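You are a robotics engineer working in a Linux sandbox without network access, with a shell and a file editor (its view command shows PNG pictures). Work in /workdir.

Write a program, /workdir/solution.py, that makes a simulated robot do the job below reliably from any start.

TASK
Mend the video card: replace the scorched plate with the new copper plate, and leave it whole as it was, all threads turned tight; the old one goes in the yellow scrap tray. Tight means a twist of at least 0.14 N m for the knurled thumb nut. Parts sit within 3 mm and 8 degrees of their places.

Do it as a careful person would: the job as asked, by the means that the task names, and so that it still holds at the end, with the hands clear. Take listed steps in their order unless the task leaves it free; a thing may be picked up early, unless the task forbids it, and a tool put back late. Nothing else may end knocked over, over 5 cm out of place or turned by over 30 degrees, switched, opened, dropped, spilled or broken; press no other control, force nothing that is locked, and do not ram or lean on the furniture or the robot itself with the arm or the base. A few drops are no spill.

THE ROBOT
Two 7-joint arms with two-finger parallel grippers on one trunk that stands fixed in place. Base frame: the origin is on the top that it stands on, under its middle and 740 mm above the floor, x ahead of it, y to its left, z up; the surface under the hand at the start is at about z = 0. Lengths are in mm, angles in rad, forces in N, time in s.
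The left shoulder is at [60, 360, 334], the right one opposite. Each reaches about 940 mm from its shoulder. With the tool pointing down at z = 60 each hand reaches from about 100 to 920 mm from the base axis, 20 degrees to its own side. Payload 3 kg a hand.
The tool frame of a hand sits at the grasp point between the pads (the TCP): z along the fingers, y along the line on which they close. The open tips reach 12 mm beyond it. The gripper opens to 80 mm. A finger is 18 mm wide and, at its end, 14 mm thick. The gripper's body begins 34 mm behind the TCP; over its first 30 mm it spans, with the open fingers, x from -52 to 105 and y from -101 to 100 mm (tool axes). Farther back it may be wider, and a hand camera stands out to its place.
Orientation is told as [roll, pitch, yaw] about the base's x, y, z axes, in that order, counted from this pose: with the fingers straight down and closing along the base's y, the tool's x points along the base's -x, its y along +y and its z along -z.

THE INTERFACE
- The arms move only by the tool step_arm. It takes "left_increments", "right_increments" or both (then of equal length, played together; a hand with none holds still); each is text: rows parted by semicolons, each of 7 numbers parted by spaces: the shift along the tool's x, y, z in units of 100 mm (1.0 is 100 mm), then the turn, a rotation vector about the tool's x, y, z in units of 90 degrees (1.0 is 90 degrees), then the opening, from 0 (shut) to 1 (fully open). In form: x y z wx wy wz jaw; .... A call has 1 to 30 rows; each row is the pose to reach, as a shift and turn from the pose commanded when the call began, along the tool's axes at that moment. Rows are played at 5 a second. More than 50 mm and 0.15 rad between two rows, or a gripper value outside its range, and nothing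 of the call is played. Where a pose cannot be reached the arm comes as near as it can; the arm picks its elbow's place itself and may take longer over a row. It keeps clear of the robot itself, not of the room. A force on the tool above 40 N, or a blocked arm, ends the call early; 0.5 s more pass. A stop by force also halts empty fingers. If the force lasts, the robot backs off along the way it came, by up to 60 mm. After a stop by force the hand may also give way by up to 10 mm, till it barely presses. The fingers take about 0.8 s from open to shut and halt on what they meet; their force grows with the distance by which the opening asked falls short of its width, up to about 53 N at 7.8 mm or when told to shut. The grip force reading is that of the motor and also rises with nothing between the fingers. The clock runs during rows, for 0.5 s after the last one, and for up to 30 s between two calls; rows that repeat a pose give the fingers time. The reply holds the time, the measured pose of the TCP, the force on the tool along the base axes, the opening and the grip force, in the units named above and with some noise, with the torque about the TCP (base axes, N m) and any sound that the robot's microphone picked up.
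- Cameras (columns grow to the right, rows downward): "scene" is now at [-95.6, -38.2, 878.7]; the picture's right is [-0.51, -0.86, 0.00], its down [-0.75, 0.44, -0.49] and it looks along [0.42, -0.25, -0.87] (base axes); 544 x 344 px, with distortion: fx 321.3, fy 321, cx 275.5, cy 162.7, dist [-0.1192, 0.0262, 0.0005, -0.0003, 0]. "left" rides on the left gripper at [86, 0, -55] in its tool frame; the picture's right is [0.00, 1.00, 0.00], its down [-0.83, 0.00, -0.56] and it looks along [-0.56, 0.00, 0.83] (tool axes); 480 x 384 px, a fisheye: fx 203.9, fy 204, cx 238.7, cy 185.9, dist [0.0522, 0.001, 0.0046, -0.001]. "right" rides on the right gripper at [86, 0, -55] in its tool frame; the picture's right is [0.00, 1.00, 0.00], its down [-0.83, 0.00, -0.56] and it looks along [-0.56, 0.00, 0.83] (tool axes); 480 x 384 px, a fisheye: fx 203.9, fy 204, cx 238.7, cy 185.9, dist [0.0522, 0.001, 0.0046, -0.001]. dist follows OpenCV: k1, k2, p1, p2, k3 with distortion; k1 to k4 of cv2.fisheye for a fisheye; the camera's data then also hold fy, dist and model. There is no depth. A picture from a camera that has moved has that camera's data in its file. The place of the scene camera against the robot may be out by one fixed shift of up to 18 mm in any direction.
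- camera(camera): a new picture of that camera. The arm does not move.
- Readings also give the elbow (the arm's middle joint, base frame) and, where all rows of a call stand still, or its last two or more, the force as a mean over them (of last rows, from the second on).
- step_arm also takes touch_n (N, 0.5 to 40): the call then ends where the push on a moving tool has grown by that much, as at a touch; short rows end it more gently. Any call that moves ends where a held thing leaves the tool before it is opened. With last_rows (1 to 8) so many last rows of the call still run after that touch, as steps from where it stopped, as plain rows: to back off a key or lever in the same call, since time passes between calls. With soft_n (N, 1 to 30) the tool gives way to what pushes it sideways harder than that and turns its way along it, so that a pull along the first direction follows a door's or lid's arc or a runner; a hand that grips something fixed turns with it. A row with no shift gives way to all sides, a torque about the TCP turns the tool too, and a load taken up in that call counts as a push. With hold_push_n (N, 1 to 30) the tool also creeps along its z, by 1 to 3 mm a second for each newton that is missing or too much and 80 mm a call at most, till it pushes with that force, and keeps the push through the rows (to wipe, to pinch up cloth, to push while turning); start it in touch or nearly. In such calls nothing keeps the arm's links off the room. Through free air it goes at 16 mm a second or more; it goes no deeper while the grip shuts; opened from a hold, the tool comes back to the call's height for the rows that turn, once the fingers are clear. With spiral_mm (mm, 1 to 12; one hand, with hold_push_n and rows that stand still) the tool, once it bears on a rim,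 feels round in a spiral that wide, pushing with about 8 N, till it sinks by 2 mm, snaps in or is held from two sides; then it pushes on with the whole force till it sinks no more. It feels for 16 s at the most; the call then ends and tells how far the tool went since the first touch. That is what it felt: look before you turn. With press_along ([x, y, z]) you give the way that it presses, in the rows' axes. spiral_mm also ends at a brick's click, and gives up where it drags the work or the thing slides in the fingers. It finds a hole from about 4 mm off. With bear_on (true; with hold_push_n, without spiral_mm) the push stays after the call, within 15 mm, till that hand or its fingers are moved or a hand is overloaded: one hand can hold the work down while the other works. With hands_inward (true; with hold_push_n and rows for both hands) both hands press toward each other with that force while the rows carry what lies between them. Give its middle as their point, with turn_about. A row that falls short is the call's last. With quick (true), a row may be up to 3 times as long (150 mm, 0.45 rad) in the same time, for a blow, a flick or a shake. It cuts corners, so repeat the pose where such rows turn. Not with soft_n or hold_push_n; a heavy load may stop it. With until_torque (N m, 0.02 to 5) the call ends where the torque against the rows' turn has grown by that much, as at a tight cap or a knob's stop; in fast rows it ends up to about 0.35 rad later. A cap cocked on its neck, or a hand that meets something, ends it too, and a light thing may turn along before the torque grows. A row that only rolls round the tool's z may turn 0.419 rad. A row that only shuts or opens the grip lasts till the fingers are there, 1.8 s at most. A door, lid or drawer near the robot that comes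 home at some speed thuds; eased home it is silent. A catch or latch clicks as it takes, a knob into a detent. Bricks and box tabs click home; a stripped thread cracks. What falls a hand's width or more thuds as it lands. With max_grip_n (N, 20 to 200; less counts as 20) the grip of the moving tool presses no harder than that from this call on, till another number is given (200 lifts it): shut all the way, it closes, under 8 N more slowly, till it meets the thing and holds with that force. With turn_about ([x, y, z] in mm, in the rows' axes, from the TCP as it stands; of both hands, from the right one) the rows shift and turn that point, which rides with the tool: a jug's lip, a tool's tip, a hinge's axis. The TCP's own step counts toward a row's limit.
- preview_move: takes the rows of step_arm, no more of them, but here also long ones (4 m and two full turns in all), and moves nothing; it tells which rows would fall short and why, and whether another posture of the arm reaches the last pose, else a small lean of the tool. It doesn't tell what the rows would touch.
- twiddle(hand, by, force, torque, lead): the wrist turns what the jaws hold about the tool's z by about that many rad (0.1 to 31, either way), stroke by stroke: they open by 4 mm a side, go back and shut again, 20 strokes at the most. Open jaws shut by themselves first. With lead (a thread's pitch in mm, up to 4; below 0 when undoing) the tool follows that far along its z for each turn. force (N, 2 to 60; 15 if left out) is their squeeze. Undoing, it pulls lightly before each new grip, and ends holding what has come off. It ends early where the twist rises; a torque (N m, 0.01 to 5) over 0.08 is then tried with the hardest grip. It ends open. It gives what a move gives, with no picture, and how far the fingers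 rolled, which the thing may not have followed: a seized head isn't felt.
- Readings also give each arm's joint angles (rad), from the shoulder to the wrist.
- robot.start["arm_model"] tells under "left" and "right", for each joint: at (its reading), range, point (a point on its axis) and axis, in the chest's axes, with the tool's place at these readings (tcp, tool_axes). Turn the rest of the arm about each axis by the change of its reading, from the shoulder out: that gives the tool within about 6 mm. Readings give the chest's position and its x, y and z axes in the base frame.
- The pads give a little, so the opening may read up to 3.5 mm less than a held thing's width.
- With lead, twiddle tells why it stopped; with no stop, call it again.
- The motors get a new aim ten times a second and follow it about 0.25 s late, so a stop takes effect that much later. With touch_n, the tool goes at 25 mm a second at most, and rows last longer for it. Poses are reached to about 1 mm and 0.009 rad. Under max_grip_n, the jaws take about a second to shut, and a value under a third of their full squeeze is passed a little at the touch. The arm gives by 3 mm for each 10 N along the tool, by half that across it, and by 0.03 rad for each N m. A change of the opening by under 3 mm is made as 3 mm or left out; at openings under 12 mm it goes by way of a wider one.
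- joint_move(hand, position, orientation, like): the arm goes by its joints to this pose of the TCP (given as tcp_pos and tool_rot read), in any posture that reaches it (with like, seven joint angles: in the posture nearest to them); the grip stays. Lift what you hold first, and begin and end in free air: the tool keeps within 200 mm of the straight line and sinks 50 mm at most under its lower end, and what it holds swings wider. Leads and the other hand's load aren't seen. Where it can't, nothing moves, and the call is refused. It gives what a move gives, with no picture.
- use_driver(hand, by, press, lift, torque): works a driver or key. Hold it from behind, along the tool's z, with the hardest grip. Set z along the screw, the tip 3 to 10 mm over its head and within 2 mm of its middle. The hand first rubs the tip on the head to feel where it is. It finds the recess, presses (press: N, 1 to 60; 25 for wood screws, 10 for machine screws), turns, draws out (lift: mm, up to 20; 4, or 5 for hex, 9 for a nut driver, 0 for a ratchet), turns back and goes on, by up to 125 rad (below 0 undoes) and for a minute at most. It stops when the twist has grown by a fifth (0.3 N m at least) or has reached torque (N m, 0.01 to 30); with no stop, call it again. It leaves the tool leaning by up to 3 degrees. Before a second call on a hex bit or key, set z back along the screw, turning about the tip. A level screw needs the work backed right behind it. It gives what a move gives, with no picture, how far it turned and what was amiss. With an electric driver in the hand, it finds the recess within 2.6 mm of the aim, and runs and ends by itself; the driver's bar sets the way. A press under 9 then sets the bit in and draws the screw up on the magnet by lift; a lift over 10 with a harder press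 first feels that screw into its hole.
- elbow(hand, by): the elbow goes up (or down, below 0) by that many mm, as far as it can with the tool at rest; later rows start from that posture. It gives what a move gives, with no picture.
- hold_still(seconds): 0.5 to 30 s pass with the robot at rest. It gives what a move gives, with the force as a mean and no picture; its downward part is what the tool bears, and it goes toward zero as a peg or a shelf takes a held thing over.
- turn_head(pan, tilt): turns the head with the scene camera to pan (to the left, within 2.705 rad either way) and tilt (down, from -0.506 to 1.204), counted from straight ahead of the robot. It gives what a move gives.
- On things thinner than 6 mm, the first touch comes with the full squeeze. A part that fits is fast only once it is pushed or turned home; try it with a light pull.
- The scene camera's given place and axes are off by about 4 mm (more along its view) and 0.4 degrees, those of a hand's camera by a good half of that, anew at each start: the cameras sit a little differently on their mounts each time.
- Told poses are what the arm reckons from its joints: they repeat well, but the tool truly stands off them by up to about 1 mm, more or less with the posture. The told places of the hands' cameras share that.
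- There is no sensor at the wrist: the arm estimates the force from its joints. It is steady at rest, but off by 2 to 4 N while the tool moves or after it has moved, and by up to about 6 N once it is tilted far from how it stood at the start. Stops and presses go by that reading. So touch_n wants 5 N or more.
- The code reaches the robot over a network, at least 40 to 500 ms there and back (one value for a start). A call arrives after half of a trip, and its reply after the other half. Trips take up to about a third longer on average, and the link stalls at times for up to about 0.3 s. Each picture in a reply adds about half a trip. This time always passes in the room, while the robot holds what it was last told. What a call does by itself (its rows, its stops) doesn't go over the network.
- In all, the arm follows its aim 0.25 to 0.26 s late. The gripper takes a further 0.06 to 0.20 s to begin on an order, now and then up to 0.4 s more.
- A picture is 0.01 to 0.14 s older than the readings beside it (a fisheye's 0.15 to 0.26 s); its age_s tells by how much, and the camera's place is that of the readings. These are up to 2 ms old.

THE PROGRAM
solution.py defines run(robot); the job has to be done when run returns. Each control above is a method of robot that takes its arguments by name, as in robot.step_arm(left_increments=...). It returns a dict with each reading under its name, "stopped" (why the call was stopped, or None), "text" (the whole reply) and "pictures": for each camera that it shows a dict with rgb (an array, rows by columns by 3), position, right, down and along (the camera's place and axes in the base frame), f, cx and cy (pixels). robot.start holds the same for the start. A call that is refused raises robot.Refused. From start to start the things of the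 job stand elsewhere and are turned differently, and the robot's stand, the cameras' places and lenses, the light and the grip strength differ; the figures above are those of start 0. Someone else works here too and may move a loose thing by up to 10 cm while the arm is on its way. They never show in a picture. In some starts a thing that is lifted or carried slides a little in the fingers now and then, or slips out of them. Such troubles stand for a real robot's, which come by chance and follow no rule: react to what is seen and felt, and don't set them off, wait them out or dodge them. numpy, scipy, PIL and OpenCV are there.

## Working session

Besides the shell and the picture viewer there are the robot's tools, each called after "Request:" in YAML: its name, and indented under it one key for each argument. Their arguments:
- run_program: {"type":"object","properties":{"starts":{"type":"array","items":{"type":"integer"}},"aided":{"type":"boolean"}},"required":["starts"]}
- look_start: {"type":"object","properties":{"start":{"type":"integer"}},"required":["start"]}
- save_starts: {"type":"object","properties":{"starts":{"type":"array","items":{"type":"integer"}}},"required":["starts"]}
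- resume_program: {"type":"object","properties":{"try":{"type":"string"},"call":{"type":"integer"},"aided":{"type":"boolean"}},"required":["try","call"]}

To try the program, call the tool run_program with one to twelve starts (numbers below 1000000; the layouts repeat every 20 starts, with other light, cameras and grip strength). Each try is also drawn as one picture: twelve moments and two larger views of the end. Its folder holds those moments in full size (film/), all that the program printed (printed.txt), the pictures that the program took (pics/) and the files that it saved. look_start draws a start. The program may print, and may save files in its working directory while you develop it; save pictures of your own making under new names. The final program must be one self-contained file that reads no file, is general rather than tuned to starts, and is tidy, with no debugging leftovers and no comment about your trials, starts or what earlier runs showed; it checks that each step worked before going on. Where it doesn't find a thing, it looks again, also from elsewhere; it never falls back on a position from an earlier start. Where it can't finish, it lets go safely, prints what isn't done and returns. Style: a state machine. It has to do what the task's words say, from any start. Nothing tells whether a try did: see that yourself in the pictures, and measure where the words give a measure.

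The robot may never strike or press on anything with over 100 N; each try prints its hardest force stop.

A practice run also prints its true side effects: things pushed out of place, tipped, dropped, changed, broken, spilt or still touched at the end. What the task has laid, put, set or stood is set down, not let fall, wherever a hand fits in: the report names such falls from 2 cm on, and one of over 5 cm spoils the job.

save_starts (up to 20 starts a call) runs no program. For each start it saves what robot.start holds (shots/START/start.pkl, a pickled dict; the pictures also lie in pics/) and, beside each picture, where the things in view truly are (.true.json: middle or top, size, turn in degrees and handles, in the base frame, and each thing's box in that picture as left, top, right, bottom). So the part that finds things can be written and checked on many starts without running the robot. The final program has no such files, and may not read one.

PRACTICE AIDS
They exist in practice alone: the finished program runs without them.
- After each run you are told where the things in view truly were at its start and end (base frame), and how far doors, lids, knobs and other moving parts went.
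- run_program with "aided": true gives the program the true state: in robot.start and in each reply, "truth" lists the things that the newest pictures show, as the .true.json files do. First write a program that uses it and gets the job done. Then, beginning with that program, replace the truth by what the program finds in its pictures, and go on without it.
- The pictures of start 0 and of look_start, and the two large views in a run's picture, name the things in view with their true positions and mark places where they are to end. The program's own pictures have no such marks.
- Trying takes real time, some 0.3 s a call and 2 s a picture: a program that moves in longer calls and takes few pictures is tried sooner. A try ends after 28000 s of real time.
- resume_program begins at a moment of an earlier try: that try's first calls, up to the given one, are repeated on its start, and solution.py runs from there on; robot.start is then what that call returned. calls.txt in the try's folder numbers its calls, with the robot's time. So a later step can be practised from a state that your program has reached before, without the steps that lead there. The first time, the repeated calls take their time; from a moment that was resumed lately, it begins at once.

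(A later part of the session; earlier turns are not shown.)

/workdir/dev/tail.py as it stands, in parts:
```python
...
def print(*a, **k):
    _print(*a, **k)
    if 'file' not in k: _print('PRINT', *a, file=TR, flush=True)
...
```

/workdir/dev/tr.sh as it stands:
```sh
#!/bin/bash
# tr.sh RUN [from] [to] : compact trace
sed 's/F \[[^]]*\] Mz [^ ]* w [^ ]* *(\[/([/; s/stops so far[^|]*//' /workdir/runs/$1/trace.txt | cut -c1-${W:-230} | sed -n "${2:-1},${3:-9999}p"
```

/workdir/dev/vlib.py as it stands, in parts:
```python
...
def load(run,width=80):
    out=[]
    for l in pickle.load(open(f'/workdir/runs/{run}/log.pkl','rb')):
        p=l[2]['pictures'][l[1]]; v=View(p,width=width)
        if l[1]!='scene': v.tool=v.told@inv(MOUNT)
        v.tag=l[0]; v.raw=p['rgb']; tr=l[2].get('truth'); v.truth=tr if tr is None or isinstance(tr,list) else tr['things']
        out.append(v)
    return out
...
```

```bash
cd /workdir && cat dev/rl.py; python3 dev/rl.py 018_start0 "[19,20,21,22,24,25]" 1.3 3; cat start0/pics/*.true.json 2>/dev/null | head -5; ls shots | head -30; python3 - <<'E'
import json,glob
f=sorted(glob.glob('/workdir/shots/0/**/*.true.json',recursive=True))
print(f)
for t in json.load(open(f[-1])) if isinstance(json.load(open(f[-1])),list) else json.load(open(f[-1]))['things']: print(t)
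E
```

```text
exec(open('/workdir/dev/vlib.py').read())
def views(run):
    out=[]; W={}
    for l in pickle.load(open(f'/workdir/runs/{run}/log.pkl','rb')):
        if l['cam']!='scene' and l['tool'][2,3]>250: W.setdefault(l['cam'],[]).append(white_of(l['pic']))
        v=View(l['pic'],np.zeros(6) if l['shift'] is None else l['shift'],l['tool'],l['width'] or 80,l['white'] if l.get('white') is not None else np.median(W.get(l['cam'],[np.ones(3)]),0)); v.raw=l['pic']['rgb']; v.truth=l['truth']; v.state=l['state']; v.n=l['n']; out.append(v)
    return out
def tagged(v,i,sc=1):
    im=cv2.resize(v.raw[:,:,::-1],None,fx=sc,fy=sc,interpolation=cv2.INTER_CUBIC); cv2.putText(im,'%d %s'%(i,v.state),(5,20),0,0.6,(0,255,255),1); return im
if __name__=='__main__' and len(sys.argv)>2 and sys.argv[0].endswith('rl.py'):
    V=views(sys.argv[1]); idx=eval(sys.argv[2]); sc=float(sys.argv[3]) if len(sys.argv)>3 else 1
    sheet([tagged(V[i],i,sc) for i in idx],int(sys.argv[4]) if len(sys.argv)>4 else 4)
0
1
10
11
12
13
14
15
16
17
18
19
2
3
4
5
6
7
8
9
['/workdir/shots/0/pics/000_left.true.json', '/workdir/shots/0/pics/000_right.true.json', '/workdir/shots/0/pics/000_scene.true.json']
{'name': 'copper plate', 'centre': [193.0, -496.0, 16.0], 'size': [40.0, 40.0, 6.0], 'yaw': -67.0, 'tilt': 0, 'foot_top_z': [13.0, 19.0]}
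{'name': 'wide heat sink', 'centre': [245.0, -280.0, 30.0], 'size': [188.0, 58.0, 20.0], 'yaw': -90.0, 'tilt': 0, 'foot_top_z': [20.0, 40.0], 'box': [261, 172, 311, 197]}
{'name': 'card fan', 'centre': [245.0, -247.0, 42.0], 'size': [52.0, 52.0, 12.0], 'yaw': -90.0, 'tilt': 0, 'foot_top_z': [36.0, 48.0], 'box': [268, 172, 284, 185]}
{'name': 'card fan', 'centre': [245.0, -313.0, 42.0], 'size': [52.0, 52.0, 12.0], 'yaw': -90.0, 'tilt': 0, 'foot_top_z': [36.0, 48.0], 'box': [288, 162, 303, 175]}
{'name': 'fan shroud', 'centre': [245.0, -280.0, 37.0], 'size': [188.0, 58.0, 29.0], 'yaw': -90.0, 'tilt': 0, 'foot_top_z': [23.0, 52.0], 'box': [257, 154, 310, 198]}
{'name': 'knurled thumb nut', 'centre': [245.0, -194.0, 64.0], 'size': [20.0, 20.0, 24.0], 'yaw': -90.0, 'tilt': 0, 'foot_top_z': [52.0, 76.0], 'box': [256, 181, 263, 189]}
{'name': 'knurled thumb nut', 'centre': [245.0, -366.0, 64.0], 'size': [20.0, 20.0, 24.0], 'yaw': -90.0, 'tilt': 0, 'foot_top_z': [52.0, 76.0]}
{'name': 'yellow scrap tray', 'top': [366.0, -568.0, 4.0], 'size': [98.0, 98.0], 'yaw': 90.0}
{'name': 'video card leaflet', 'centre': [575.0, -270.0, 133.0], 'size': [420.0, 193.0, 265.0], 'yaw': -100.0, 'tilt': 0, 'foot_top_z': [0.0, 265.0], 'box': [152, 19, 300, 148]}
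{'name': 'yellow scrap tray', 'centre': [366.0, -568.0, 12.0], 'size': [104.0, 104.0, 24.0], 'yaw': -90.0, 'tilt': 0, 'foot_top_z': [0.0, 24.0], 'box': [318, 95, 362, 132]}
{'name': 'plate holder', 'centre': [209.0, -532.0, 7.0], 'size': [150.0, 70.0, 13.0], 'yaw': -67.0, 'tilt': 0, 'foot_top_z': [0.0, 13.0]}
{'name': 'white keycap', 'centre': [339.0, 192.0, 6.0], 'size': [18.0, 18.0, 12.0], 'yaw': -83.0, 'tilt': 0, 'foot_top_z': [0.0, 13.0], 'box': [121, 225, 131, 235]}
{'name': 'red keycap', 'centre': [285.0, 189.0, 6.0], 'size': [18.0, 18.0, 12.0], 'yaw': -94.0, 'tilt': 0, 'foot_top_z': [0.0, 13.0], 'box': [128, 242, 137, 251]}
{'name': 'yellow keycap', 'centre': [341.0, 241.0, 6.0], 'size': [18.0, 18.0, 12.0], 'yaw': -84.0, 'tilt': 0, 'foot_top_z': [0.0, 13.0], 'box': [105, 233, 115, 242]}
```

View /workdir/tmp/m.png

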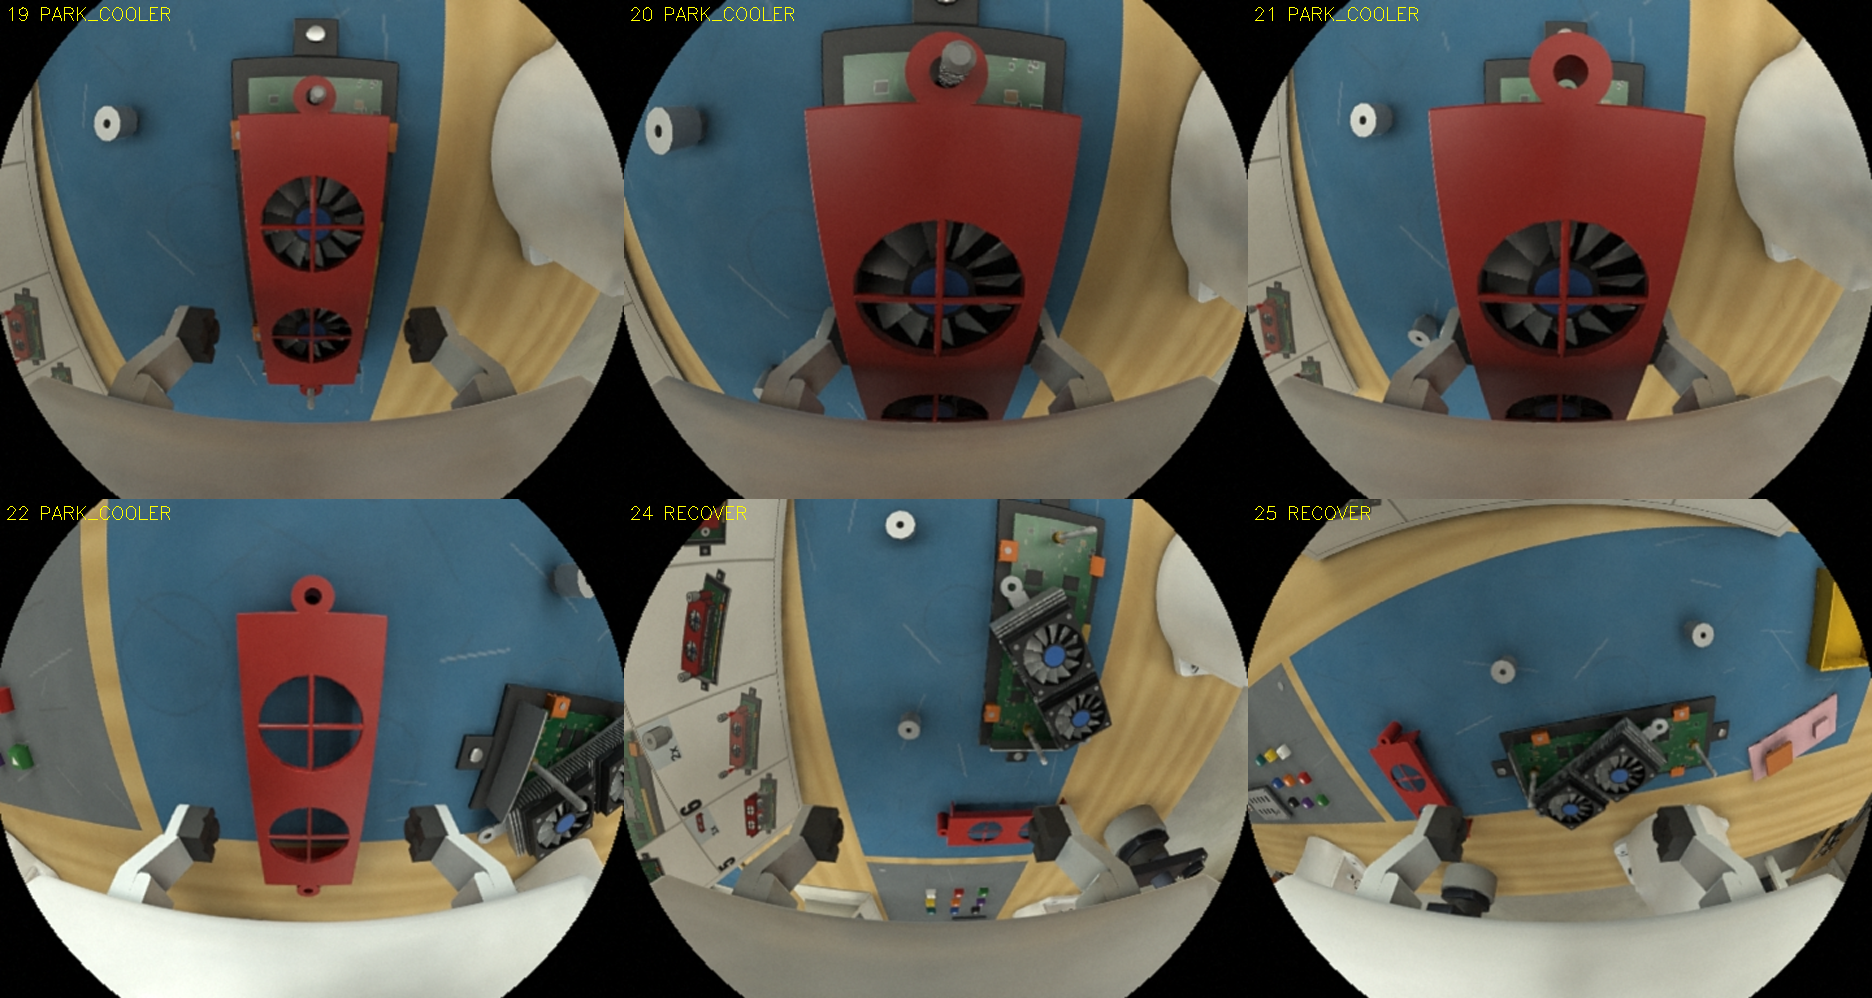

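```bash
cd /workdir && sed -n '210,216p' runs/018_start0/calls.txt | cut -c1-2500; grep -n "^==\|PRINT" runs/018_start1/trace.txt
```

```text
210 456.3 s camera
211 459.9 s step_arm
212 460.2 s camera
213 461.5 s preview_move
214 466.2 s step_arm
215 468.2 s step_arm
216 470.8 s step_arm
1:== SURVEY None right t0
64:== UNDO_NUT first nut right t82
138:== PARK_NUT first nut right t238
159:PRINT Trouble at "take the thumb nuts off": the first nut does not come away.
160:== RECOVER first nut right t272
195:== UNDO_NUT first nut right t308
218:PRINT Trouble at "undo the thumb nuts": the hand was held up at the nut.
219:== RECOVER first nut right t347
263:== PARK_NUT first nut right t395
300:== UNDO_NUT second nut right t452
335:== PARK_NUT second nut right t549
363:== PARK_COOLER cooler right t587
397:== SCRAP_OLD_PLATE scorched plate right t641
422:PRINT Trouble at "put the scorched plate in the tray": the scorched plate is not where it was.
423:== RECOVER scorched plate right t676
472:== SCRAP_OLD_PLATE scorched plate right t723
478:PRINT Trouble at "put the scorched plate in the tray": the scorched plate is not where it was.
479:== RECOVER scorched plate right t728
552:== SCRAP_OLD_PLATE scorched plate right t795
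555:PRINT Trouble at "put the scorched plate in the tray": the arm found no way.
564:PRINT Not done: put the scorched plate in the tray; fit the copper plate; put the cooler back; put the thumb nuts back; turn the thumb nuts tight; check the card.
```

```bash
cd /workdir && W=250 dev/tr.sh 018_start1 $(grep -n "== PARK_NUT" runs/018_start1/trace.txt | head -1 | cut -d: -f1) | head -110 | grep -v joint_move
```

```text
== PARK_NUT first nut right t238
  plans 5 2.5s [-1.16 -0.41  1.51  2.81 -2.54 -0.49  1.35] slack 9.7
   #126 t242 r rows2  [245.1, -366.7, 116.0] [0.056, -0.087, 2.463] F [1.0, -0.4, 0.6] Mz 0.08 w 32.6  
  plans 0 6.7s
  plans 13 0.8s [-1.44  0.19  1.54  2.81  2.75 -0.46 -0.05] slack 11.8
   #130 t255 r rows3  [244.2, -366.7, 114.2] [-0.058, -0.089, -2.618] F [2.0, -0.5, -0.2] Mz 0.13 w 38.5  
   #131 picture 10 nut [245.0, -194.0, 64.0] y-90.0 t0; nut [245.0, -366.0, 68.0] y-17.0 t0
  fit NUT 1 [ 243.79 -367.41   80.29    0.     -0.    -90.21] q0.78 moved [ 0.71 -0.34  0.   -0.   -0.   -0.  ]
   #132 t257 r rows1  [243.6, -367.2, 102.7] [-0.059, -0.089, -2.619] F [0.8, 0.1, 1.3] Mz 0.02 w 38.5  
   #133 t259 r rows9 {'touch_n': 7} [243.2, -366.9, 72.4] [-0.003, -0.003, -2.626] F [0.0, -0.2, 1.0] Mz 0.16 w 38.5  
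   #134 t261 r rows3  [244.5, -367.8, 72.3] [-0.002, 0.001, -2.618] F [0.7, -0.5, 1.7] Mz 0.23 w 38.5  
   #135 t262 r rows3  [243.6, -367.2, 72.2] [0.002, 0.002, -2.62] F [1.3, -0.1, 2.1] Mz 0.19 w 38.5  
   #136 t264 r rows3 {'max_grip_n': 200} [243.6, -367.2, 72.2] [0.002, 0.002, -2.62] F [1.4, -0.2, 2.4] Mz 0.18 w 20.0  
   #137 picture 11 nut [245.0, -194.0, 64.0] y-90.0 t0; nut [245.0, -366.0, 68.0] y-17.0 t0
  fit NUT 1 [ 242.76 -367.91   80.29    0.     -0.    -90.21] q0.45 moved [ 0.5  -1.02  0.   -0.   -0.    0.  ]
   #138 t266 r rows6 {'touch_n': 14} [243.9, -367.6, 86.0] [0.002, 0.002, -2.62] F [1.4, -0.8, 0.8] Mz 0.12 w 20.0  
   #139 t268 r rows5 {'touch_n': 5.0} [243.5, -367.1, 72.2] [0.0, 0.002, -2.618] F [0.9, -0.7, 7.4] Mz 0.04 w 20.0  | stopped in row 5 (right hand): the force on the tool changed by as much as was asked; the commanded pose now lies on the row's line,
   #140 t270 r rows3  [243.5, -367.1, 72.2] [0.0, 0.002, -2.618] F [1.7, -0.9, 0.4] Mz 0.05 w 38.0  
   #141 t272 r rows6  [243.6, -367.7, 114.1] [-0.056, -0.093, -2.623] F [1.0, 0.1, 0.8] Mz 0.18 w 38.0  
PRINT Trouble at "take the thumb nuts off": the first nut does not come away.
== RECOVER first nut right t272
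   #142 t274 r rows3  [243.6, -367.6, 114.1] [-0.056, -0.093, -2.623] F [0.9, 0.1, 0.9] Mz 0.17 w 49.0  
  plans 2 0.1s [-1.15 -1.24  1.29  2.98  1.24  1.29  1.63] slack 3.4
   #151 t287 r rows3  [333.9, -407.4, 169.8] [0.001, 0.0, -2.621] F [0.8, -0.9, -0.5] Mz 0.29 w 79.9  
   #152 picture 12 nut [245.0, -194.0, 64.0] y-90.0 t0; nut [245.0, -366.0, 68.0] y-17.0 t0
   #156 t294 r rows3  [333.9, -407.2, 170.0] [0.002, -0.005, -1.274] F [2.2, -0.1, -0.3] Mz 0.2 w 79.9  
   #157 picture 13 nut [245.0, -194.0, 64.0] y-90.0 t0; nut [245.0, -366.0, 68.0] y-17.0 t0
   #161 t301 r rows3  [333.8, -407.1, 170.1] [-0.002, -0.005, 0.077] F [0.5, 0.1, 0.5] Mz 0.08 w 79.9  
   #162 picture 14 nut [245.0, -194.0, 64.0] y-90.0 t0; nut [245.0, -366.0, 68.0] y-17.0 t0
   #166 t308 r rows3  [333.7, -407.3, 169.9] [-0.007, 0.002, 1.428] F [0.9, 0.3, 0.2] Mz 0.17 w 79.9  
   #167 picture 15 nut [245.0, -194.0, 64.0] y-90.0 t0; nut [245.0, -366.0, 68.0] y-17.0 t0
  fit NUT 4 [ 244.52 -366.2    80.73    0.22   -1.24   -0.  ] q0.85 moved [-0.17  0.13  0.73  0.22 -1.24 -0.  ]
  fit NUT 4 [ 256.16 -365.66   77.57   17.77   15.97   -0.  ] q0.25 moved [-0.53  0.66 -2.43 17.77 15.97 -0.  ]
  fit NUT 4 [ 181.35 -309.79   90.05  -26.08   17.      0.  ] q0.35 moved [ 16.65  -1.46  10.05 -26.08  17.     0.  ]
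  fit NUT 4 [ 146.39 -351.77   82.3     2.75   13.58    0.  ] q0.15 moved [ 7.7  -5.45  2.3   2.75 13.58  0.  ]
  fit NUT 4 [ 194.15 -458.08    6.94  -14.89    2.67    0.  ] q0.40 moved [ -8.55  -3.75 -17.06 -14.89   2.67   0.  ]
  fit NUT 4 [ 138.39 -362.08   20.09    8.21  -21.      0.  ] q0.25 moved [ -0.3    4.25  -3.91   8.21 -21.     0.  ]
  fit NUT 4 [ 242.2  -471.75    8.58   -8.81   22.37    0.  ] q0.30 moved [ -2.49  -1.42 -15.42  -8.81  22.37   0.  ]
  fit NUT 4 [ 130.1  -351.74   11.41    8.6   -12.06   -0.  ] q0.27 moved [ -8.59   2.58 -12.59   8.6  -12.06  -0.  ]
== UNDO_NUT first nut right t308
  plans 16 0.7s [-1.77 -0.17  1.61  2.81 -2.78 -0.46  0.15] slack 3.0
   #179 t332 r rows3  [244.5, -366.7, 115.0] [0.061, -0.087, 2.485] F [1.0, -0.4, -0.6] Mz -0.02 w 37.6  
   #180 picture 16 nut [245.0, -194.0, 64.0] y-90.0 t0; nut [245.0, -366.0, 68.0] y-17.0 t0
  fit NUT 1 [ 244.3  -366.95   80.73   -0.     -0.    -90.  ] q0.75 moved [ 0.76 -0.23 -0.   -0.   -0.    0.  ]
   #181 t334 r rows1  [243.7, -367.0, 103.1] [0.061, -0.087, 2.485] F [0.4, -0.4, -0.4] Mz 0.17 w 37.6  
   #182 t336 r rows9 {'touch_n': 7} [244.1, -367.6, 73.4] [-0.002, 0.0, 2.49] F [0.6, -0.1, -0.5] Mz 0.12 w 37.6  
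   #183 t338 r rows3  [244.9, -366.8, 72.2] [0.0, 0.0, 2.48] F [0.1, -0.4, 1.2] Mz 0.2 w 37.6  
   #184 t339 r rows3  [244.0, -367.0, 72.9] [0.0, 0.0, 2.491] F [1.2, -0.7, 1.8] Mz 0.1 w 37.6  
   #185 t342 r rows6 {'max_grip_n': 45} [243.9, -367.5, 73.4] [0.0, 0.003, -2.265] F [0.8, -3.2, 8.4] Mz 0.19 w 18.7  
   #186 t343 r rows3  [243.7, -367.0, 76.1] [-0.001, -0.003, -2.266] F [0.9, -1.4, -0.6] Mz 0.24 w 18.7  
   #187 t344 r rows1  [244.3, -367.1, 75.0] [-0.005, -0.004, -2.265] F [-0.2, -1.9, 12.1] Mz 0.23 w 18.7  
   #188 t347 r rows6  [243.6, -367.2, 72.8] [0.002, 0.0, -3.032] F [1.9, -1.0, -0.1] Mz 0.05 w 31.7  | stopped in row 6 (right hand): the arm was blocked (arm near the robot's body); the commanded pose is now the measured one
PRINT Trouble at "undo the thumb nuts": the hand was held up at the nut.
== RECOVER first nut right t347
   #189 t348 r rows3  [243.7, -367.1, 72.8] [0.002, 0.0, -3.032] F [2.0, -1.0, -0.2] Mz 0.05 w 42.7  
   #190 t350 r rows2  [244.1, -367.2, 115.0] [-0.01, -0.104, -3.034] F [1.3, 0.0, -0.8] Mz 0.06 w 42.7  
  plans 1 0.1s [-1.16 -1.27  1.3   2.98  1.26  1.32  1.03] slack 4.2
   #202 t370 r rows3  [334.2, -406.6, 170.4] [0.0, 0.0, -2.035] F [0.9, -0.9, 0.2] Mz 0.21 w 79.7  
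   #203 picture 17 nut [245.0, -194.0, 64.0] y-90.0 t0; nut [245.0, -366.0, 68.0] y-16.0 t0
   #207 t377 r rows3  [334.1, -406.9, 170.6] [0.0, -0.002, -0.688] F [1.1, -0.8, -1.4] Mz 0.07 w 79.7  
   #208 picture 18 nut [245.0, -194.0, 64.0] y-90.0 t0; nut [245.0, -366.0, 68.0] y-16.0 t0
   #212 t384 r rows3  [333.9, -407.0, 170.0] [0.0, -0.003, 0.663] F [1.2, -0.4, 0.8] Mz 0.2 w 79.7  
   #213 picture 19 nut [245.0, -194.0, 64.0] y-90.0 t0; nut [245.0, -366.0, 68.0] y-16.0 t0
```

```bash
cd /workdir && W=250 dev/tr.sh 018_start1 219 | grep -v "joint_move\|fit NUT 4" | sed -n '14,150p' | cut -c1-220
```

```text
  fit NUT 3 [ 241.71 -482.65   12.4    -0.67   21.31    0.  ] q0.33 moved [ -3.58   1.31 -11.6   -0.67  21.31   0.  ]
  fit NUT 3 [ 244.76 -365.71   80.81    0.21    0.12   -0.  ] q0.90 moved [-0.53  0.24 -0.19  0.21  0.12 -0.  ]
  fit NUT 3 [ 244.28 -188.6    73.49    1.37   -0.57   -0.  ] q1.00 moved [-1.02 29.35 -7.51  1.37 -0.57 -0.  ]
  fit NUT 3 [ 213.72 -461.54   94.17  -12.21    1.76    0.  ] q0.27 moved [  8.42  10.42  13.17 -12.21   1.76   0.  ]
  fit NUT 3 [ 135.2  -299.03   79.9   -13.38   -2.19    0.  ] q0.25 moved [ -0.1    0.92  -1.1  -13.38  -2.19   0.  ]
  fit NUT 3 [ 244.76 -365.71   80.81    0.19    0.1    -0.  ] q0.90 moved [-0.54  0.24  0.81  0.19  0.1  -0.  ]
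  fit NUT 3 [ 247.1  -227.63   85.23   22.16    2.44    0.  ] q0.53 moved [ 1.81 -9.68  5.23 22.16  2.44  0.  ]
  fit NUT 3 [ 214.02 -461.5    94.27  -10.43    7.06   -0.  ] q0.29 moved [  8.72  12.46  14.27 -10.43   7.06  -0.  ]
  fit NUT 3 [ 245.42 -470.76   75.55   -8.06   -2.59    0.  ] q0.20 moved [ 0.12 -2.81 -4.45 -8.06 -2.59  0.  ]
== PARK_NUT first nut right t395
  plans 7 3.7s [-1.16 -0.41  1.51  2.81 -2.54 -0.49  1.35] slack 9.7
  plans 0 7.8s
  plans 12 0.9s [-1.44  0.18  1.55  2.81  2.75 -0.46 -0.05] slack 11.7
   #226 t420 r rows3  [245.0, -365.7, 115.0] [-0.054, -0.087, -2.616] F [1.2, 0.0, -0.3] Mz 0.08 w 37.8  
   #227 picture 20 nut [245.0, -194.0, 64.0] y-90.0 t0; nut [245.0, -366.0, 68.0] y-16.0 t0
  fit NUT 1 [ 244.63 -366.7    80.81    0.      0.    -90.  ] q0.62 moved [ 0.99 -0.13 -0.   -0.    0.    0.  ]
   #228 t421 r rows1  [244.6, -366.8, 102.2] [-0.056, -0.087, -2.616] F [0.8, -0.4, -0.2] Mz 0.27 w 37.8  
   #229 t424 r rows9 {'touch_n': 7} [244.6, -366.1, 73.1] [-0.004, 0.002, -2.62] F [0.7, -0.4, 0.3] Mz 0.13 w 37.8  
   #230 t425 r rows3  [244.3, -366.9, 72.5] [-0.004, 0.002, -2.62] F [1.3, -0.3, -0.4] Mz 0.19 w 37.8  
   #231 t427 r rows3 {'max_grip_n': 200} [244.4, -367.0, 72.5] [0.005, 0.002, -2.619] F [1.7, -0.7, 0.1] Mz 0.17 w 20.0  
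   #232 picture 21 nut [245.0, -194.0, 64.0] y-90.0 t0; nut [245.0, -366.0, 68.0] y-17.0 t0
  fit NUT 1 [ 244.26 -367.09   80.81   -0.      0.    -90.  ] q0.45 moved [ 0.4  -0.37  0.   -0.   -0.    0.  ]
   #233 t429 r rows5 {'touch_n': 14} [244.0, -366.6, 87.5] [0.0, 0.0, -2.619] F [1.4, 0.6, -0.9] Mz 0.02 w 20.0  
   #234 picture 22 nut [245.0, -194.0, 64.0] y-90.0 t0; nut [245.0, -366.0, 83.0] y-17.0 t0
  fit NUT 1 [ 244.42 -366.58   95.81   -0.04    0.34  -90.  ] q0.45 moved [ 0.26  0.16  0.   -0.   -0.    0.  ]
  slide inf [   0.37   -0.11   -8.31  -90.06 -155.8    -0.48]
  plans 0 1.9s
   #235 t433 r rows2  [244.9, -366.3, 110.1] [-0.054, -0.091, -2.616] F [1.0, 0.4, -0.5] Mz 0.1 w 20.0  
  plans 7 0.2s [-0.72 -0.25  1.46  2.81  0.64  0.43  0.15] slack 37.4
   #242 t444 r rows5  [360.2, -156.1, 53.6] [0.005, 0.002, -0.005] F [1.0, -0.3, -0.2] Mz 0.03 w 20.0  
   #243 t446 r rows6 {'touch_n': 6} [360.0, -155.8, 25.8] [0.005, 0.002, -0.005] F [0.5, 0.7, 0.8] Mz 0.16 w 20.0  
   #244 t448 r rows11 {'touch_n': 6} [360.3, -156.1, 16.6] [0.004, 0.002, -0.005] F [1.6, 0.3, 0.5] Mz 0.18 w 20.0  | stopped in row 6 (right hand): the force on the tool changed by as much as was asked; the commanded po
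   #245 t450 r rows3  [360.4, -156.1, 16.4] [0.005, 0.002, -0.005] F [1.6, 0.2, 0.7] Mz 0.14 w 38.0  
   #246 t452 r rows6  [360.7, -156.3, 58.5] [0.005, 0.002, -0.005] F [1.3, -1.3, -0.7] Mz 0.13 w 38.0  
   #247 picture 23 nut [245.0, -194.0, 64.0] y-90.0 t0; nut [359.0, -156.0, 12.0] y133.0 t0
  fit NUT 1 [ 359.32 -156.64   24.     -0.     -0.     59.77] q1.00 moved [-0.66  0.34  0.   -0.   -0.   -0.  ]
== UNDO_NUT second nut right t452
   #248 t454 r rows3  [360.1, -156.4, 114.9] [0.005, 0.002, -0.007] F [1.9, 0.5, -0.1] Mz 0.21 w 38.0  
  plans 41 3.8s [-0.54  0.34  1.49  2.73  2.39 -0.5   0.19] slack 3.0
   #254 t466 r rows3  [244.9, -194.6, 109.8] [0.003, 0.0, -1.701] F [1.7, -0.4, 0.6] Mz 0.32 w 38.0  
   #255 picture 24 nut [245.0, -194.0, 64.0] y-90.0 t0; nut [359.0, -156.0, 12.0] y133.0 t0
  fit NUT 1 [ 244.7  -194.95   76.      0.     -0.    -90.21] q0.97 moved [ 0.13 -0.29  0.    0.   -0.   -0.  ]
   #256 t467 r rows1  [244.5, -194.8, 98.4] [0.002, 0.0, -1.703] F [0.6, 0.4, -0.2] Mz 0.28 w 38.0  
   #257 t470 r rows9 {'touch_n': 7} [244.2, -194.9, 68.1] [0.0, 0.0, -1.703] F [0.4, 0.2, 0.9] Mz 0.19 w 38.0  
   #258 t471 r rows3  [244.8, -195.1, 67.4] [0.0, 0.0, -1.703] F [0.6, 0.4, 0.4] Mz 0.16 w 38.0  
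   #259 t475 r rows12 {'max_grip_n': 45} [244.5, -193.0, 68.3] [0.002, -0.002, 2.227] F [-4.2, 7.5, 1.6] Mz 0.09 w 19.8  
   #260 t479 r rows12  [245.3, -194.9, 68.6] [0.002, 0.0, -1.716] F [1.5, -0.6, 0.6] Mz 0.1 w 31.9  
   #261 t482 r rows12 {'max_grip_n': 45} [244.4, -193.0, 68.8] [0.002, -0.002, 2.227] F [-2.2, 3.7, -1.4] Mz 0.03 w 19.6  
   #262 t486 r rows12  [245.6, -195.4, 69.3] [0.0, 0.004, -1.718] F [0.5, -0.4, -0.6] Mz 0.03 w 31.7  
   #263 t490 r rows12 {'max_grip_n': 45} [244.2, -192.8, 69.5] [0.0, -0.003, 2.222] F [-0.6, 6.7, -0.1] Mz 0.08 w 19.6  
   #264 t494 r rows12  [245.3, -195.0, 69.3] [0.0, -0.001, -1.714] F [0.8, 0.1, -0.5] Mz 0.17 w 31.7  
   #265 t498 r rows12 {'max_grip_n': 45} [244.3, -193.0, 69.3] [0.0, -0.004, 2.224] F [0.0, 4.6, -0.1] Mz 0.05 w 19.4  
   #266 t502 r rows12  [245.3, -194.0, 69.3] [0.0, -0.003, -1.71] F [0.8, -0.6, 0.5] Mz 0.07 w 32.6  
   #267 t505 r rows12 {'max_grip_n': 45} [244.6, -193.0, 69.6] [-0.002, -0.003, 2.226] F [-1.7, 6.3, -0.6] Mz 0.13 w 19.1  
   #268 t510 r rows12  [245.7, -195.2, 70.3] [0.0, 0.002, -1.716] F [1.5, -0.5, 0.4] Mz 0.1 w 32.0  
   #269 t513 r rows12 {'max_grip_n': 45} [244.3, -192.7, 70.5] [0.001, 0.0, 2.225] F [-2.8, 3.0, 1.7] Mz 0.08 w 18.7  
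   #270 t517 r rows12  [245.3, -195.2, 70.1] [0.002, 0.0, -1.719] F [1.5, -0.1, -0.3] Mz 0.22 w 31.7  
   #271 t520 r rows12 {'max_grip_n': 45} [244.4, -192.9, 70.3] [0.002, -0.004, 2.23] F [-2.4, 2.5, -0.9] Mz 0.22 w 18.5  
   #272 t524 r rows12  [245.7, -195.0, 70.3] [0.0, -0.002, -1.715] F [1.4, 0.0, 0.0] Mz 0.1 w 32.6  
   #273 t528 r rows12 {'max_grip_n': 45} [244.5, -193.2, 70.5] [0.002, -0.003, 2.232] F [-2.9, 1.5, -0.2] Mz 0.25 w 18.5  
   #274 t532 r rows12  [245.3, -194.7, 71.2] [0.001, -0.004, -1.714] F [2.2, 0.0, -0.7] Mz 0.0 w 32.6  
   #275 t536 r rows12 {'max_grip_n': 45} [244.7, -193.0, 71.6] [-0.001, -0.004, 2.227] F [0.4, 4.4, 0.1] Mz 0.07 w 18.5  
   #276 t540 r rows12  [245.6, -195.1, 71.1] [0.0, -0.003, -1.712] F [2.2, -0.3, -1.0] Mz 0.23 w 32.6  
   #277 t543 r rows12 {'max_grip_n': 45} [244.7, -193.7, 72.3] [-0.004, -0.005, 2.227] F [0.5, 2.6, 1.5] Mz 0.08 w 18.5  
   #278 t544 r rows3  [244.9, -194.0, 75.2] [-0.003, -0.007, 2.225] F [-0.7, 3.7, -0.3] Mz 0.01 w 18.5  
   #279 t546 r rows1  [244.9, -194.2, 73.5] [-0.001, -0.003, 2.224] F [1.6, 1.7, 1.8] Mz 0.15 w 18.5  
   #280 t549 r rows12  [245.4, -194.6, 71.5] [0.002, -0.002, -1.716] F [2.1, -0.7, -0.6] Mz 0.15 w 32.6  
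== PARK_NUT second nut right t549
  plans 5 1.8s [ 1.98  0.39 -1.63  2.81 -2.57 -0.48  1.39] slack 10.3
   #281 t553 r rows2  [244.5, -195.4, 114.8] [0.002, -0.003, -1.705] F [1.6, 1.0, -1.9] Mz 0.06 w 32.6  
  plans 61 3.4s [-0.3   0.16  1.14  2.67  2.77 -0.42 -3.01] slack 9.5
   #286 t565 r rows3  [244.7, -194.9, 114.4] [0.0, 0.001, 1.042] F [1.4, 0.4, -0.8] Mz 0.06 w 38.5  
   #287 picture 25 nut [245.0, -194.0, 68.0] y15.0 t0; nut [359.0, -156.0, 12.0] y133.0 t0
  fit NUT 1 [ 244.62 -194.29   80.38    0.     -0.    -90.21] q1.00 moved [-0.65 -0.08 -0.    0.   -0.    0.  ]
   #288 t566 r rows1  [244.5, -194.0, 102.0] [0.0, 0.003, 1.042] F [1.5, -0.5, -0.2] Mz 0.21 w 38.5  
   #289 t569 r rows9 {'touch_n': 7} [244.1, -194.4, 72.1] [0.0, 0.001, 1.042] F [1.4, 0.0, 0.1] Mz 0.31 w 38.5  
   #290 t570 r rows3  [244.8, -194.2, 72.8] [0.0, 0.001, 1.042] F [1.6, -0.6, -0.5] Mz 0.16 w 38.5  
   #291 t572 r rows3 {'max_grip_n': 200} [244.9, -194.2, 72.8] [0.0, 0.001, 1.042] F [1.5, -0.5, -0.3] Mz 0.18 w 20.0  
   #292 picture 26 nut [245.0, -194.0, 68.0] y15.0 t0; nut [359.0, -156.0, 12.0] y133.0 t0
  fit NUT 1 [ 244.65 -193.53   80.38    0.     -0.    -90.21] q1.00 moved [-0.76  0.02  0.    0.    0.   -0.  ]
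   #293 t574 r rows5 {'touch_n': 14} [244.8, -194.1, 92.5] [0.0, 0.003, 1.042] F [1.6, -0.5, -1.3] Mz -0.09 w 20.0  
   #294 picture 27 nut [245.0, -194.0, 88.0] y15.0 t0; nut [359.0, -156.0, 12.0] y133.0 t0
  fit NUT 1 [ 244.68 -193.56  100.08   -0.12   -0.03  -90.21] q1.00 moved [ 0.14  0.12  0.    0.    0.   -0.  ]
  slide 0.19 [  -0.38    0.38   -7.58 -173.82   46.71   -0.09]
  plans 17 0.3s [-0.15  0.25  1.06  2.7   2.53 -0.38 -2.71] slack 14.0
   #296 t579 r rows11  [165.2, -126.2, 59.8] [0.0, 0.001, 1.042] F [1.9, 0.7, -1.0] Mz 0.11 w 20.0  
   #297 t581 r rows7 {'touch_n': 6} [165.6, -126.3, 27.0] [0.0, 0.001, 1.042] F [0.9, -0.1, 0.0] Mz 0.18 w 20.0  
   #298 t583 r rows11 {'touch_n': 6} [165.5, -127.0, 16.3] [0.0, 0.001, 1.042] F [1.2, -0.8, 0.0] Mz 0.17 w 20.0  | stopped in row 7 (right hand): the force on the tool changed by as much as was asked; the commanded pose
   #299 t585 r rows3  [165.3, -125.9, 16.4] [0.0, 0.001, 1.042] F [1.3, -1.4, -0.2] Mz 0.15 w 38.0  
   #300 t587 r rows6  [165.0, -126.2, 58.3] [0.0, 0.001, 1.042] F [2.1, -1.0, -0.7] Mz 0.16 w 38.0  
   #301 picture 28 nut [165.0, -126.0, 12.0] y15.0 t0; nut [359.0, -156.0, 12.0] y133.0 t0
  fit NUT 1 [ 164.34 -125.97   24.      0.      0.    -90.21] q1.00 moved [-0.5  -1.03 -0.    0.    0.    0.  ]
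== PARK_COOLER cooler right t587
   #302 t589 r rows3  [165.1, -126.0, 114.3] [-0.002, 0.001, 1.044] F [2.3, -1.1, -0.5] Mz 0.03 w 38.0  
  plans 13 4.1s [-1.16 -0.45  1.49  2.82 -2.47 -0.5   1.27] slack 3.0
   #314 t613 r rows4  [244.8, -281.1, 86.9] [0.002, 0.15, 1.567] F [0.6, 0.4, -1.5] Mz 0.13 w 79.9  
   #315 picture 29 sink [246.0, -280.0, 30.0] y-90.0 t0; fan [245.0, -247.0, 42.0] y-90.0 t0; fan [246.0, -313.0, 42.0] y-90.0 t0; shroud [246.0, -280.0, 38.0] y-90.0 t0
  fit COOLER 1 [ 244.75 -279.59   52.      0.     -0.    -89.84] q0.80 moved [-1.23  0.07  0.    0.    0.    0.38]
   #316 t615 r rows1  [244.5, -279.6, 75.3] [0.004, 0.152, 1.569] F [1.1, 0.8, -0.1] Mz 0.1 w 79.9  
   #317 t618 r rows11 {'touch_n': 7} [244.9, -279.3, 37.1] [0.002, 0.152, 1.569] F [0.9, 1.0, -0.7] Mz 0.1 w 79.9  
   #318 t619 r rows3 {'max_grip_n': 200} [244.9, -279.3, 37.1] [0.004, 0.152, 1.576] F [0.9, 0.5, -0.5] Mz 0.12 w 57.8  
   #319 picture 30 sink [245.0, -280.0, 30.0] y-90.0 t0; fan [245.0, -247.0, 42.0] y-90.0 t0; fan [245.0, -313.0, 42.0] y-90.0 t0; shroud [245.0, -280.0, 38.0] y-90.0 t0
  fit COOLER 1 [ 244.34 -280.42   52.     -0.     -0.    -89.81] q0.55 moved [ 0.83 -0.42  0.   -0.   -0.    0.03]
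   #320 t623 r rows13 {'touch_n': 14} [244.3, -279.8, 94.1] [0.0, 0.15, 1.576] F [2.1, -0.7, -3.1] Mz 0.01 w 57.8  
   #321 picture 31 sink [244.0, -280.0, 87.0] y-90.0 t0; fan [244.0, -247.0, 99.0] y-90.0 t0; fan [244.0, -313.0, 99.0] y-90.0 t0; shroud [244.0, -280.0, 94.0] y-90.0 t0
  fit COOLER 1 [ 243.01 -280.58  109.55    0.86   -0.75  -89.9 ] q0.92 moved [-0.37 -0.66  0.56  0.8  -0.05 -0.13]
  slide 1.16 [   3.07    1.29  -15.16 -178.48   -0.43  -13.52]
  plans 12 0.6s [-1.3  -0.45  1.62  2.84 -2.36 -0.45  1.15] slack 11.7
   #323 t632 r rows30  [284.3, -35.2, 54.9] [0.019, 0.15, -2.618] F [1.7, 0.0, -2.8] Mz 0.23 w 57.8  
   #324 t633 r rows1  [284.3, -35.4, 54.8] [0.021, 0.15, -2.618] F [1.6, 0.0, -2.9] Mz 0.24 w 57.8  
   #325 t635 r rows6 {'touch_n': 6} [284.3, -35.1, 26.3] [0.021, 0.15, -2.618] F [0.8, -0.5, -2.4] Mz 0.21 w 57.8  
   #326 t637 r rows11 {'touch_n': 6} [284.5, -34.6, 17.9] [0.021, 0.15, -2.618] F [1.8, -0.8, -1.9] Mz 0.24 w 57.8  | stopped in row 6 (right hand): the force on the tool changed by as much as was asked; the commanded po
   #327 t638 r rows3  [285.2, -35.6, 17.7] [0.021, 0.15, -2.618] F [1.6, -0.8, 0.9] Mz 0.18 w 79.7  
   #328 t641 r rows8  [284.6, -35.2, 67.8] [0.021, 0.15, -2.618] F [1.0, 0.0, 0.4] Mz -0.06 w 79.7  
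   #329 picture 32 sink [285.0, -35.0, 10.0] y30.0 t0; fan [256.0, -51.0, 22.0] y30.0 t0; fan [313.0, -18.0, 22.0] y30.0 t0; shroud [285.0, -35.0, 18.0] y30.0 t0
  fit COOLER 1 [283.76 -35.88  32.     0.    -0.    29.77] q0.95 moved [-2.05  0.22  0.   -0.   -0.    0.15]
== SCRAP_OLD_PLATE scorched plate right t641
   #330 t643 r rows3  [284.4, -36.1, 115.1] [0.019, 0.15, -2.618] F [1.4, -0.1, -1.2] Mz 0.06 w 79.7  
  plans 4 3.2s [-1.16 -0.47  1.55  2.79 -2.53 -0.51  1.39] slack 3.0
   #335 t654 r rows5  [244.7, -280.7, 55.8] [-0.002, 0.197, 1.567] F [1.5, 0.6, 0.1] Mz 0.06 w 50.8  
   #336 picture 33 scorched [245.0, -280.0, 17.0] y-90.0 t0; tray [366.0, -568.0, 12.0] y-90.0 t0
  fit OLD_PLATE 1 [ 244.91 -279.97   20.      0.     -0.    -90.13] q0.95 moved [-0.85  0.23  0.   -0.   -0.    0.09]
   #337 t655 r rows1  [244.9, -279.7, 43.7] [-0.002, 0.199, 1.567] F [1.3, 0.0, 0.1] Mz 0.09 w 50.8  
   #338 t657 r rows5 {'touch_n': 7} [245.0, -280.0, 29.2] [-0.002, 0.197, 1.567] F [0.3, 0.6, -0.2] Mz 0.09 w 50.8  
   #339 t659 r rows3 {'max_grip_n': 200} [245.0, -280.0, 29.2] [-0.002, 0.197, 1.567] F [0.0, 0.8, -0.2] Mz 0.1 w 39.1  
   #340 picture 34 scorched [245.0, -280.0, 17.0] y-90.0 t0; tray [366.0, -568.0, 12.0] y-90.0 t0
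  fit OLD_PLATE 1 [ 244.42 -279.62   20.      0.     -0.    -90.3 ] q0.93 moved [-0.34 -0.48  0.    0.   -0.   -0.18]
   #341 t661 r rows6 {'touch_n': 14} [245.0, -280.1, 52.9] [-0.002, 0.197, 1.567] F [1.7, -0.4, -2.2] Mz -0.07 w 39.1  
  plans 2 0.4s [-1.6  -0.47  1.98  2.82 -2.25 -0.32  1.1 ] slack 3.0
   #343 t667 r rows23  [364.9, -569.0, 53.7] [-0.002, 0.199, 1.567] F [1.3, -0.7, -1.6] Mz 0.09 w 39.1  
   #344 picture 35 scorched [365.0, -569.0, 41.0] y-90.0 t0; tray [366.0, -568.0, 12.0] y-90.0 t0
  fit TRAY 1 [ 365.58 -568.53   24.      0.      0.     -0.14] q0.97 moved [ 1.94 -0.28  0.    0.   -0.    0.32]
   #345 t670 r rows5 {'touch_n': 6} [364.4, -569.0, 29.0] [-0.002, 0.197, 1.567] F [1.3, 0.5, 0.1] Mz 0.14 w 39.1  
   #346 t672 r rows11 {'touch_n': 6} [364.2, -568.8, 19.3] [-0.002, 0.197, 1.565] F [1.4, -0.2, 0.3] Mz 0.11 w 39.1  | stopped in row 6 (right hand): the force on the tool changed by as much as was asked; the commanded p
   #347 t674 r rows3  [364.2, -568.7, 19.2] [-0.002, 0.199, 1.567] F [1.5, 0.0, -0.1] Mz 0.13 w 50.9  
   #348 t676 r rows6  [364.2, -568.4, 45.6] [-0.002, 0.199, 1.567] F [1.5, -0.7, -0.6] Mz -0.2 w 50.9  
   #349 picture 36 scorched [364.0, -568.0, 7.0] y-90.0 t0; tray [366.0, -568.0, 12.0] y-90.0 t0
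```

```bash
cd /workdir && grep -n "#13[89]\|#140 " runs/018_start1/trace.txt | cut -c1-700; grep -n "#138" -A1 runs/018_start1/trace.txt | head -3 | cut -c1-50; grep -c . runs/018_start1/trace.txt; W=200 dev/tr.sh 018_start1 64 137 | grep -v joint_move | tail -32
```

```text
155:   #138 t266 r rows6 {'touch_n': 14} [243.9, -367.6, 86.0] [0.002, 0.002, -2.62] F [1.4, -0.8, 0.8] Mz 0.12 w 20.0  stops so far: 1, the hardest at 44 N
156:   #139 t268 r rows5 {'touch_n': 5.0} [243.5, -367.1, 72.2] [0.0, 0.002, -2.618] F [0.9, -0.7, 7.4] Mz 0.04 w 20.0  stops so far: 1, the hardest at 44 N | stopped in row 5 (right hand): the force on the tool changed by as much as was asked; the commanded pose now lies on the row's line, as far along as the tool got
157:   #140 t270 r rows3  [243.5, -367.1, 72.2] [0.0, 0.002, -2.618] F [1.7, -0.9, 0.4] Mz 0.05 w 38.0  stops so far: 1, the hardest at 44 N
155:   #138 t266 r rows6 {'touch_n': 14} [243.9, -
156-   #139 t268 r rows5 {'touch_n': 5.0} [243.5, 
564
   #94 t168 r rows6 {'max_grip_n': 45} [245.0, -366.2, 70.7] [0.002, 0.003, -2.262] F [5.0, -0.6, 0.3] Mz 0.16 w 18.5  
   #95 t171 r rows6  [243.8, -366.8, 70.1] [0.0, 0.002, 2.442] F [0.0, -1.0, 1.2] Mz 0.11 w 32.6  
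   #96 t173 r rows6 {'max_grip_n': 45} [244.9, -366.2, 70.4] [-0.002, 0.002, -2.259] F [3.9, 0.8, 0.9] Mz 0.16 w 18.5  
   #97 t176 r rows6  [244.2, -366.5, 70.7] [0.002, 0.001, 2.443] F [0.8, -0.6, 0.2] Mz 0.1 w 32.6  
   #98 t178 r rows6 {'max_grip_n': 45} [244.9, -366.6, 70.7] [0.0, 0.003, -2.264] F [3.9, 0.0, 0.2] Mz 0.11 w 18.5  
   #99 t180 r rows6  [244.5, -366.4, 71.4] [-0.001, 0.002, 2.443] F [1.2, -0.4, 1.0] Mz 0.09 w 32.6  
   #100 t183 r rows6 {'max_grip_n': 45} [244.9, -366.0, 71.4] [-0.002, 0.002, -2.265] F [4.7, -0.6, 0.2] Mz 0.24 w 18.5  
   #101 t185 r rows6  [244.1, -366.3, 71.6] [0.0, 0.004, 2.443] F [0.4, 0.2, 1.5] Mz 0.23 w 32.6  
   #102 t188 r rows6 {'max_grip_n': 45} [244.8, -366.7, 71.4] [0.0, 0.003, -2.264] F [4.6, 0.6, 0.0] Mz 0.2 w 18.5  
   #103 t190 r rows6  [244.2, -366.8, 71.3] [-0.004, 0.002, 2.438] F [1.0, -1.2, 0.5] Mz 0.13 w 32.6  
   #104 t192 r rows6 {'max_grip_n': 45} [245.0, -366.2, 71.4] [-0.002, 0.005, -2.256] F [7.5, -1.1, 0.0] Mz 0.26 w 18.5  
   #105 t195 r rows6  [244.4, -366.8, 71.8] [0.0, 0.005, 2.447] F [1.7, -1.2, -0.4] Mz 0.07 w 32.6  
   #106 t197 r rows6 {'max_grip_n': 45} [245.1, -366.0, 71.9] [0.002, 0.003, -2.264] F [3.5, 0.7, 0.4] Mz 0.1 w 18.5  
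   #107 t200 r rows6  [244.3, -366.5, 71.9] [-0.002, 0.0, 2.443] F [1.7, -1.5, -0.3] Mz 0.2 w 32.6  
   #108 t202 r rows6 {'max_grip_n': 45} [245.0, -366.3, 71.8] [-0.002, 0.003, -2.258] F [6.1, -1.0, 0.4] Mz 0.28 w 18.5  
   #109 t204 r rows6  [244.5, -366.3, 71.7] [0.0, 0.002, 2.44] F [1.5, -0.2, 0.1] Mz 0.2 w 32.6  
   #110 t207 r rows6 {'max_grip_n': 45} [245.0, -366.2, 71.9] [0.0, 0.004, -2.264] F [5.2, 0.5, -0.3] Mz 0.05 w 18.5  
   #111 t209 r rows6  [243.8, -366.4, 72.8] [-0.002, 0.002, 2.438] F [1.1, -0.5, -1.1] Mz 0.12 w 32.6  
   #112 t212 r rows6 {'max_grip_n': 45} [245.0, -366.2, 72.9] [-0.002, 0.002, -2.262] F [5.9, -0.3, -0.8] Mz 0.01 w 18.5  
   #113 t214 r rows6  [244.2, -366.3, 72.5] [0.003, 0.004, 2.44] F [0.9, -1.6, 0.8] Mz 0.0 w 32.6  
   #114 t216 r rows6 {'max_grip_n': 45} [245.3, -366.2, 72.8] [0.002, 0.004, -2.262] F [5.6, 0.9, 1.2] Mz 0.15 w 18.5  
   #115 t218 r rows6  [244.1, -366.6, 72.8] [0.0, 0.002, 2.446] F [1.2, -1.1, 0.6] Mz 0.04 w 32.6  
   #116 t221 r rows6 {'max_grip_n': 45} [245.0, -366.3, 72.9] [0.0, 0.005, -2.262] F [6.4, 0.1, 0.7] Mz 0.25 w 18.5  
   #117 t224 r rows6  [244.2, -366.6, 73.1] [-0.002, 0.003, 2.442] F [2.1, -1.1, 0.3] Mz 0.05 w 32.6  
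   #118 t226 r rows6 {'max_grip_n': 45} [245.1, -366.2, 73.1] [0.0, 0.003, -2.255] F [3.9, -0.8, 0.5] Mz 0.22 w 18.5  
   #119 t227 r rows3  [245.2, -366.2, 73.1] [-0.002, 0.005, -2.25] F [1.7, -2.1, 4.1] Mz 0.3 w 18.5  | stopped in row 3 (right hand): the force on the tool passed its limit at 44 N (the readings are f
   #120 t228 r rows1  [245.1, -366.2, 73.1] [0.0, 0.005, -2.253] F [2.2, -1.7, -0.2] Mz 0.34 w 18.5  
   #121 t231 r rows6  [244.4, -366.6, 72.8] [-0.009, -0.003, 2.459] F [1.4, -0.6, 0.5] Mz 0.11 w 32.6  
   #122 t233 r rows6 {'max_grip_n': 45} [245.3, -366.1, 73.1] [0.0, 0.0, -2.248] F [1.5, 0.4, 1.6] Mz 0.1 w 18.5  
   #123 t235 r rows3  [244.9, -365.9, 77.3] [0.0, 0.0, -2.251] F [0.7, -0.5, 0.0] Mz 0.09 w 18.5  
   #124 t236 r rows1  [245.0, -365.8, 73.7] [0.001, 0.0, -2.251] F [1.1, 0.3, 0.0] Mz 0.21 w 18.5  
   #125 t238 r rows6  [244.5, -366.1, 73.7] [-0.002, 0.002, 2.455] F [0.8, -1.1, 0.3] Mz 0.23 w 32.6  
```

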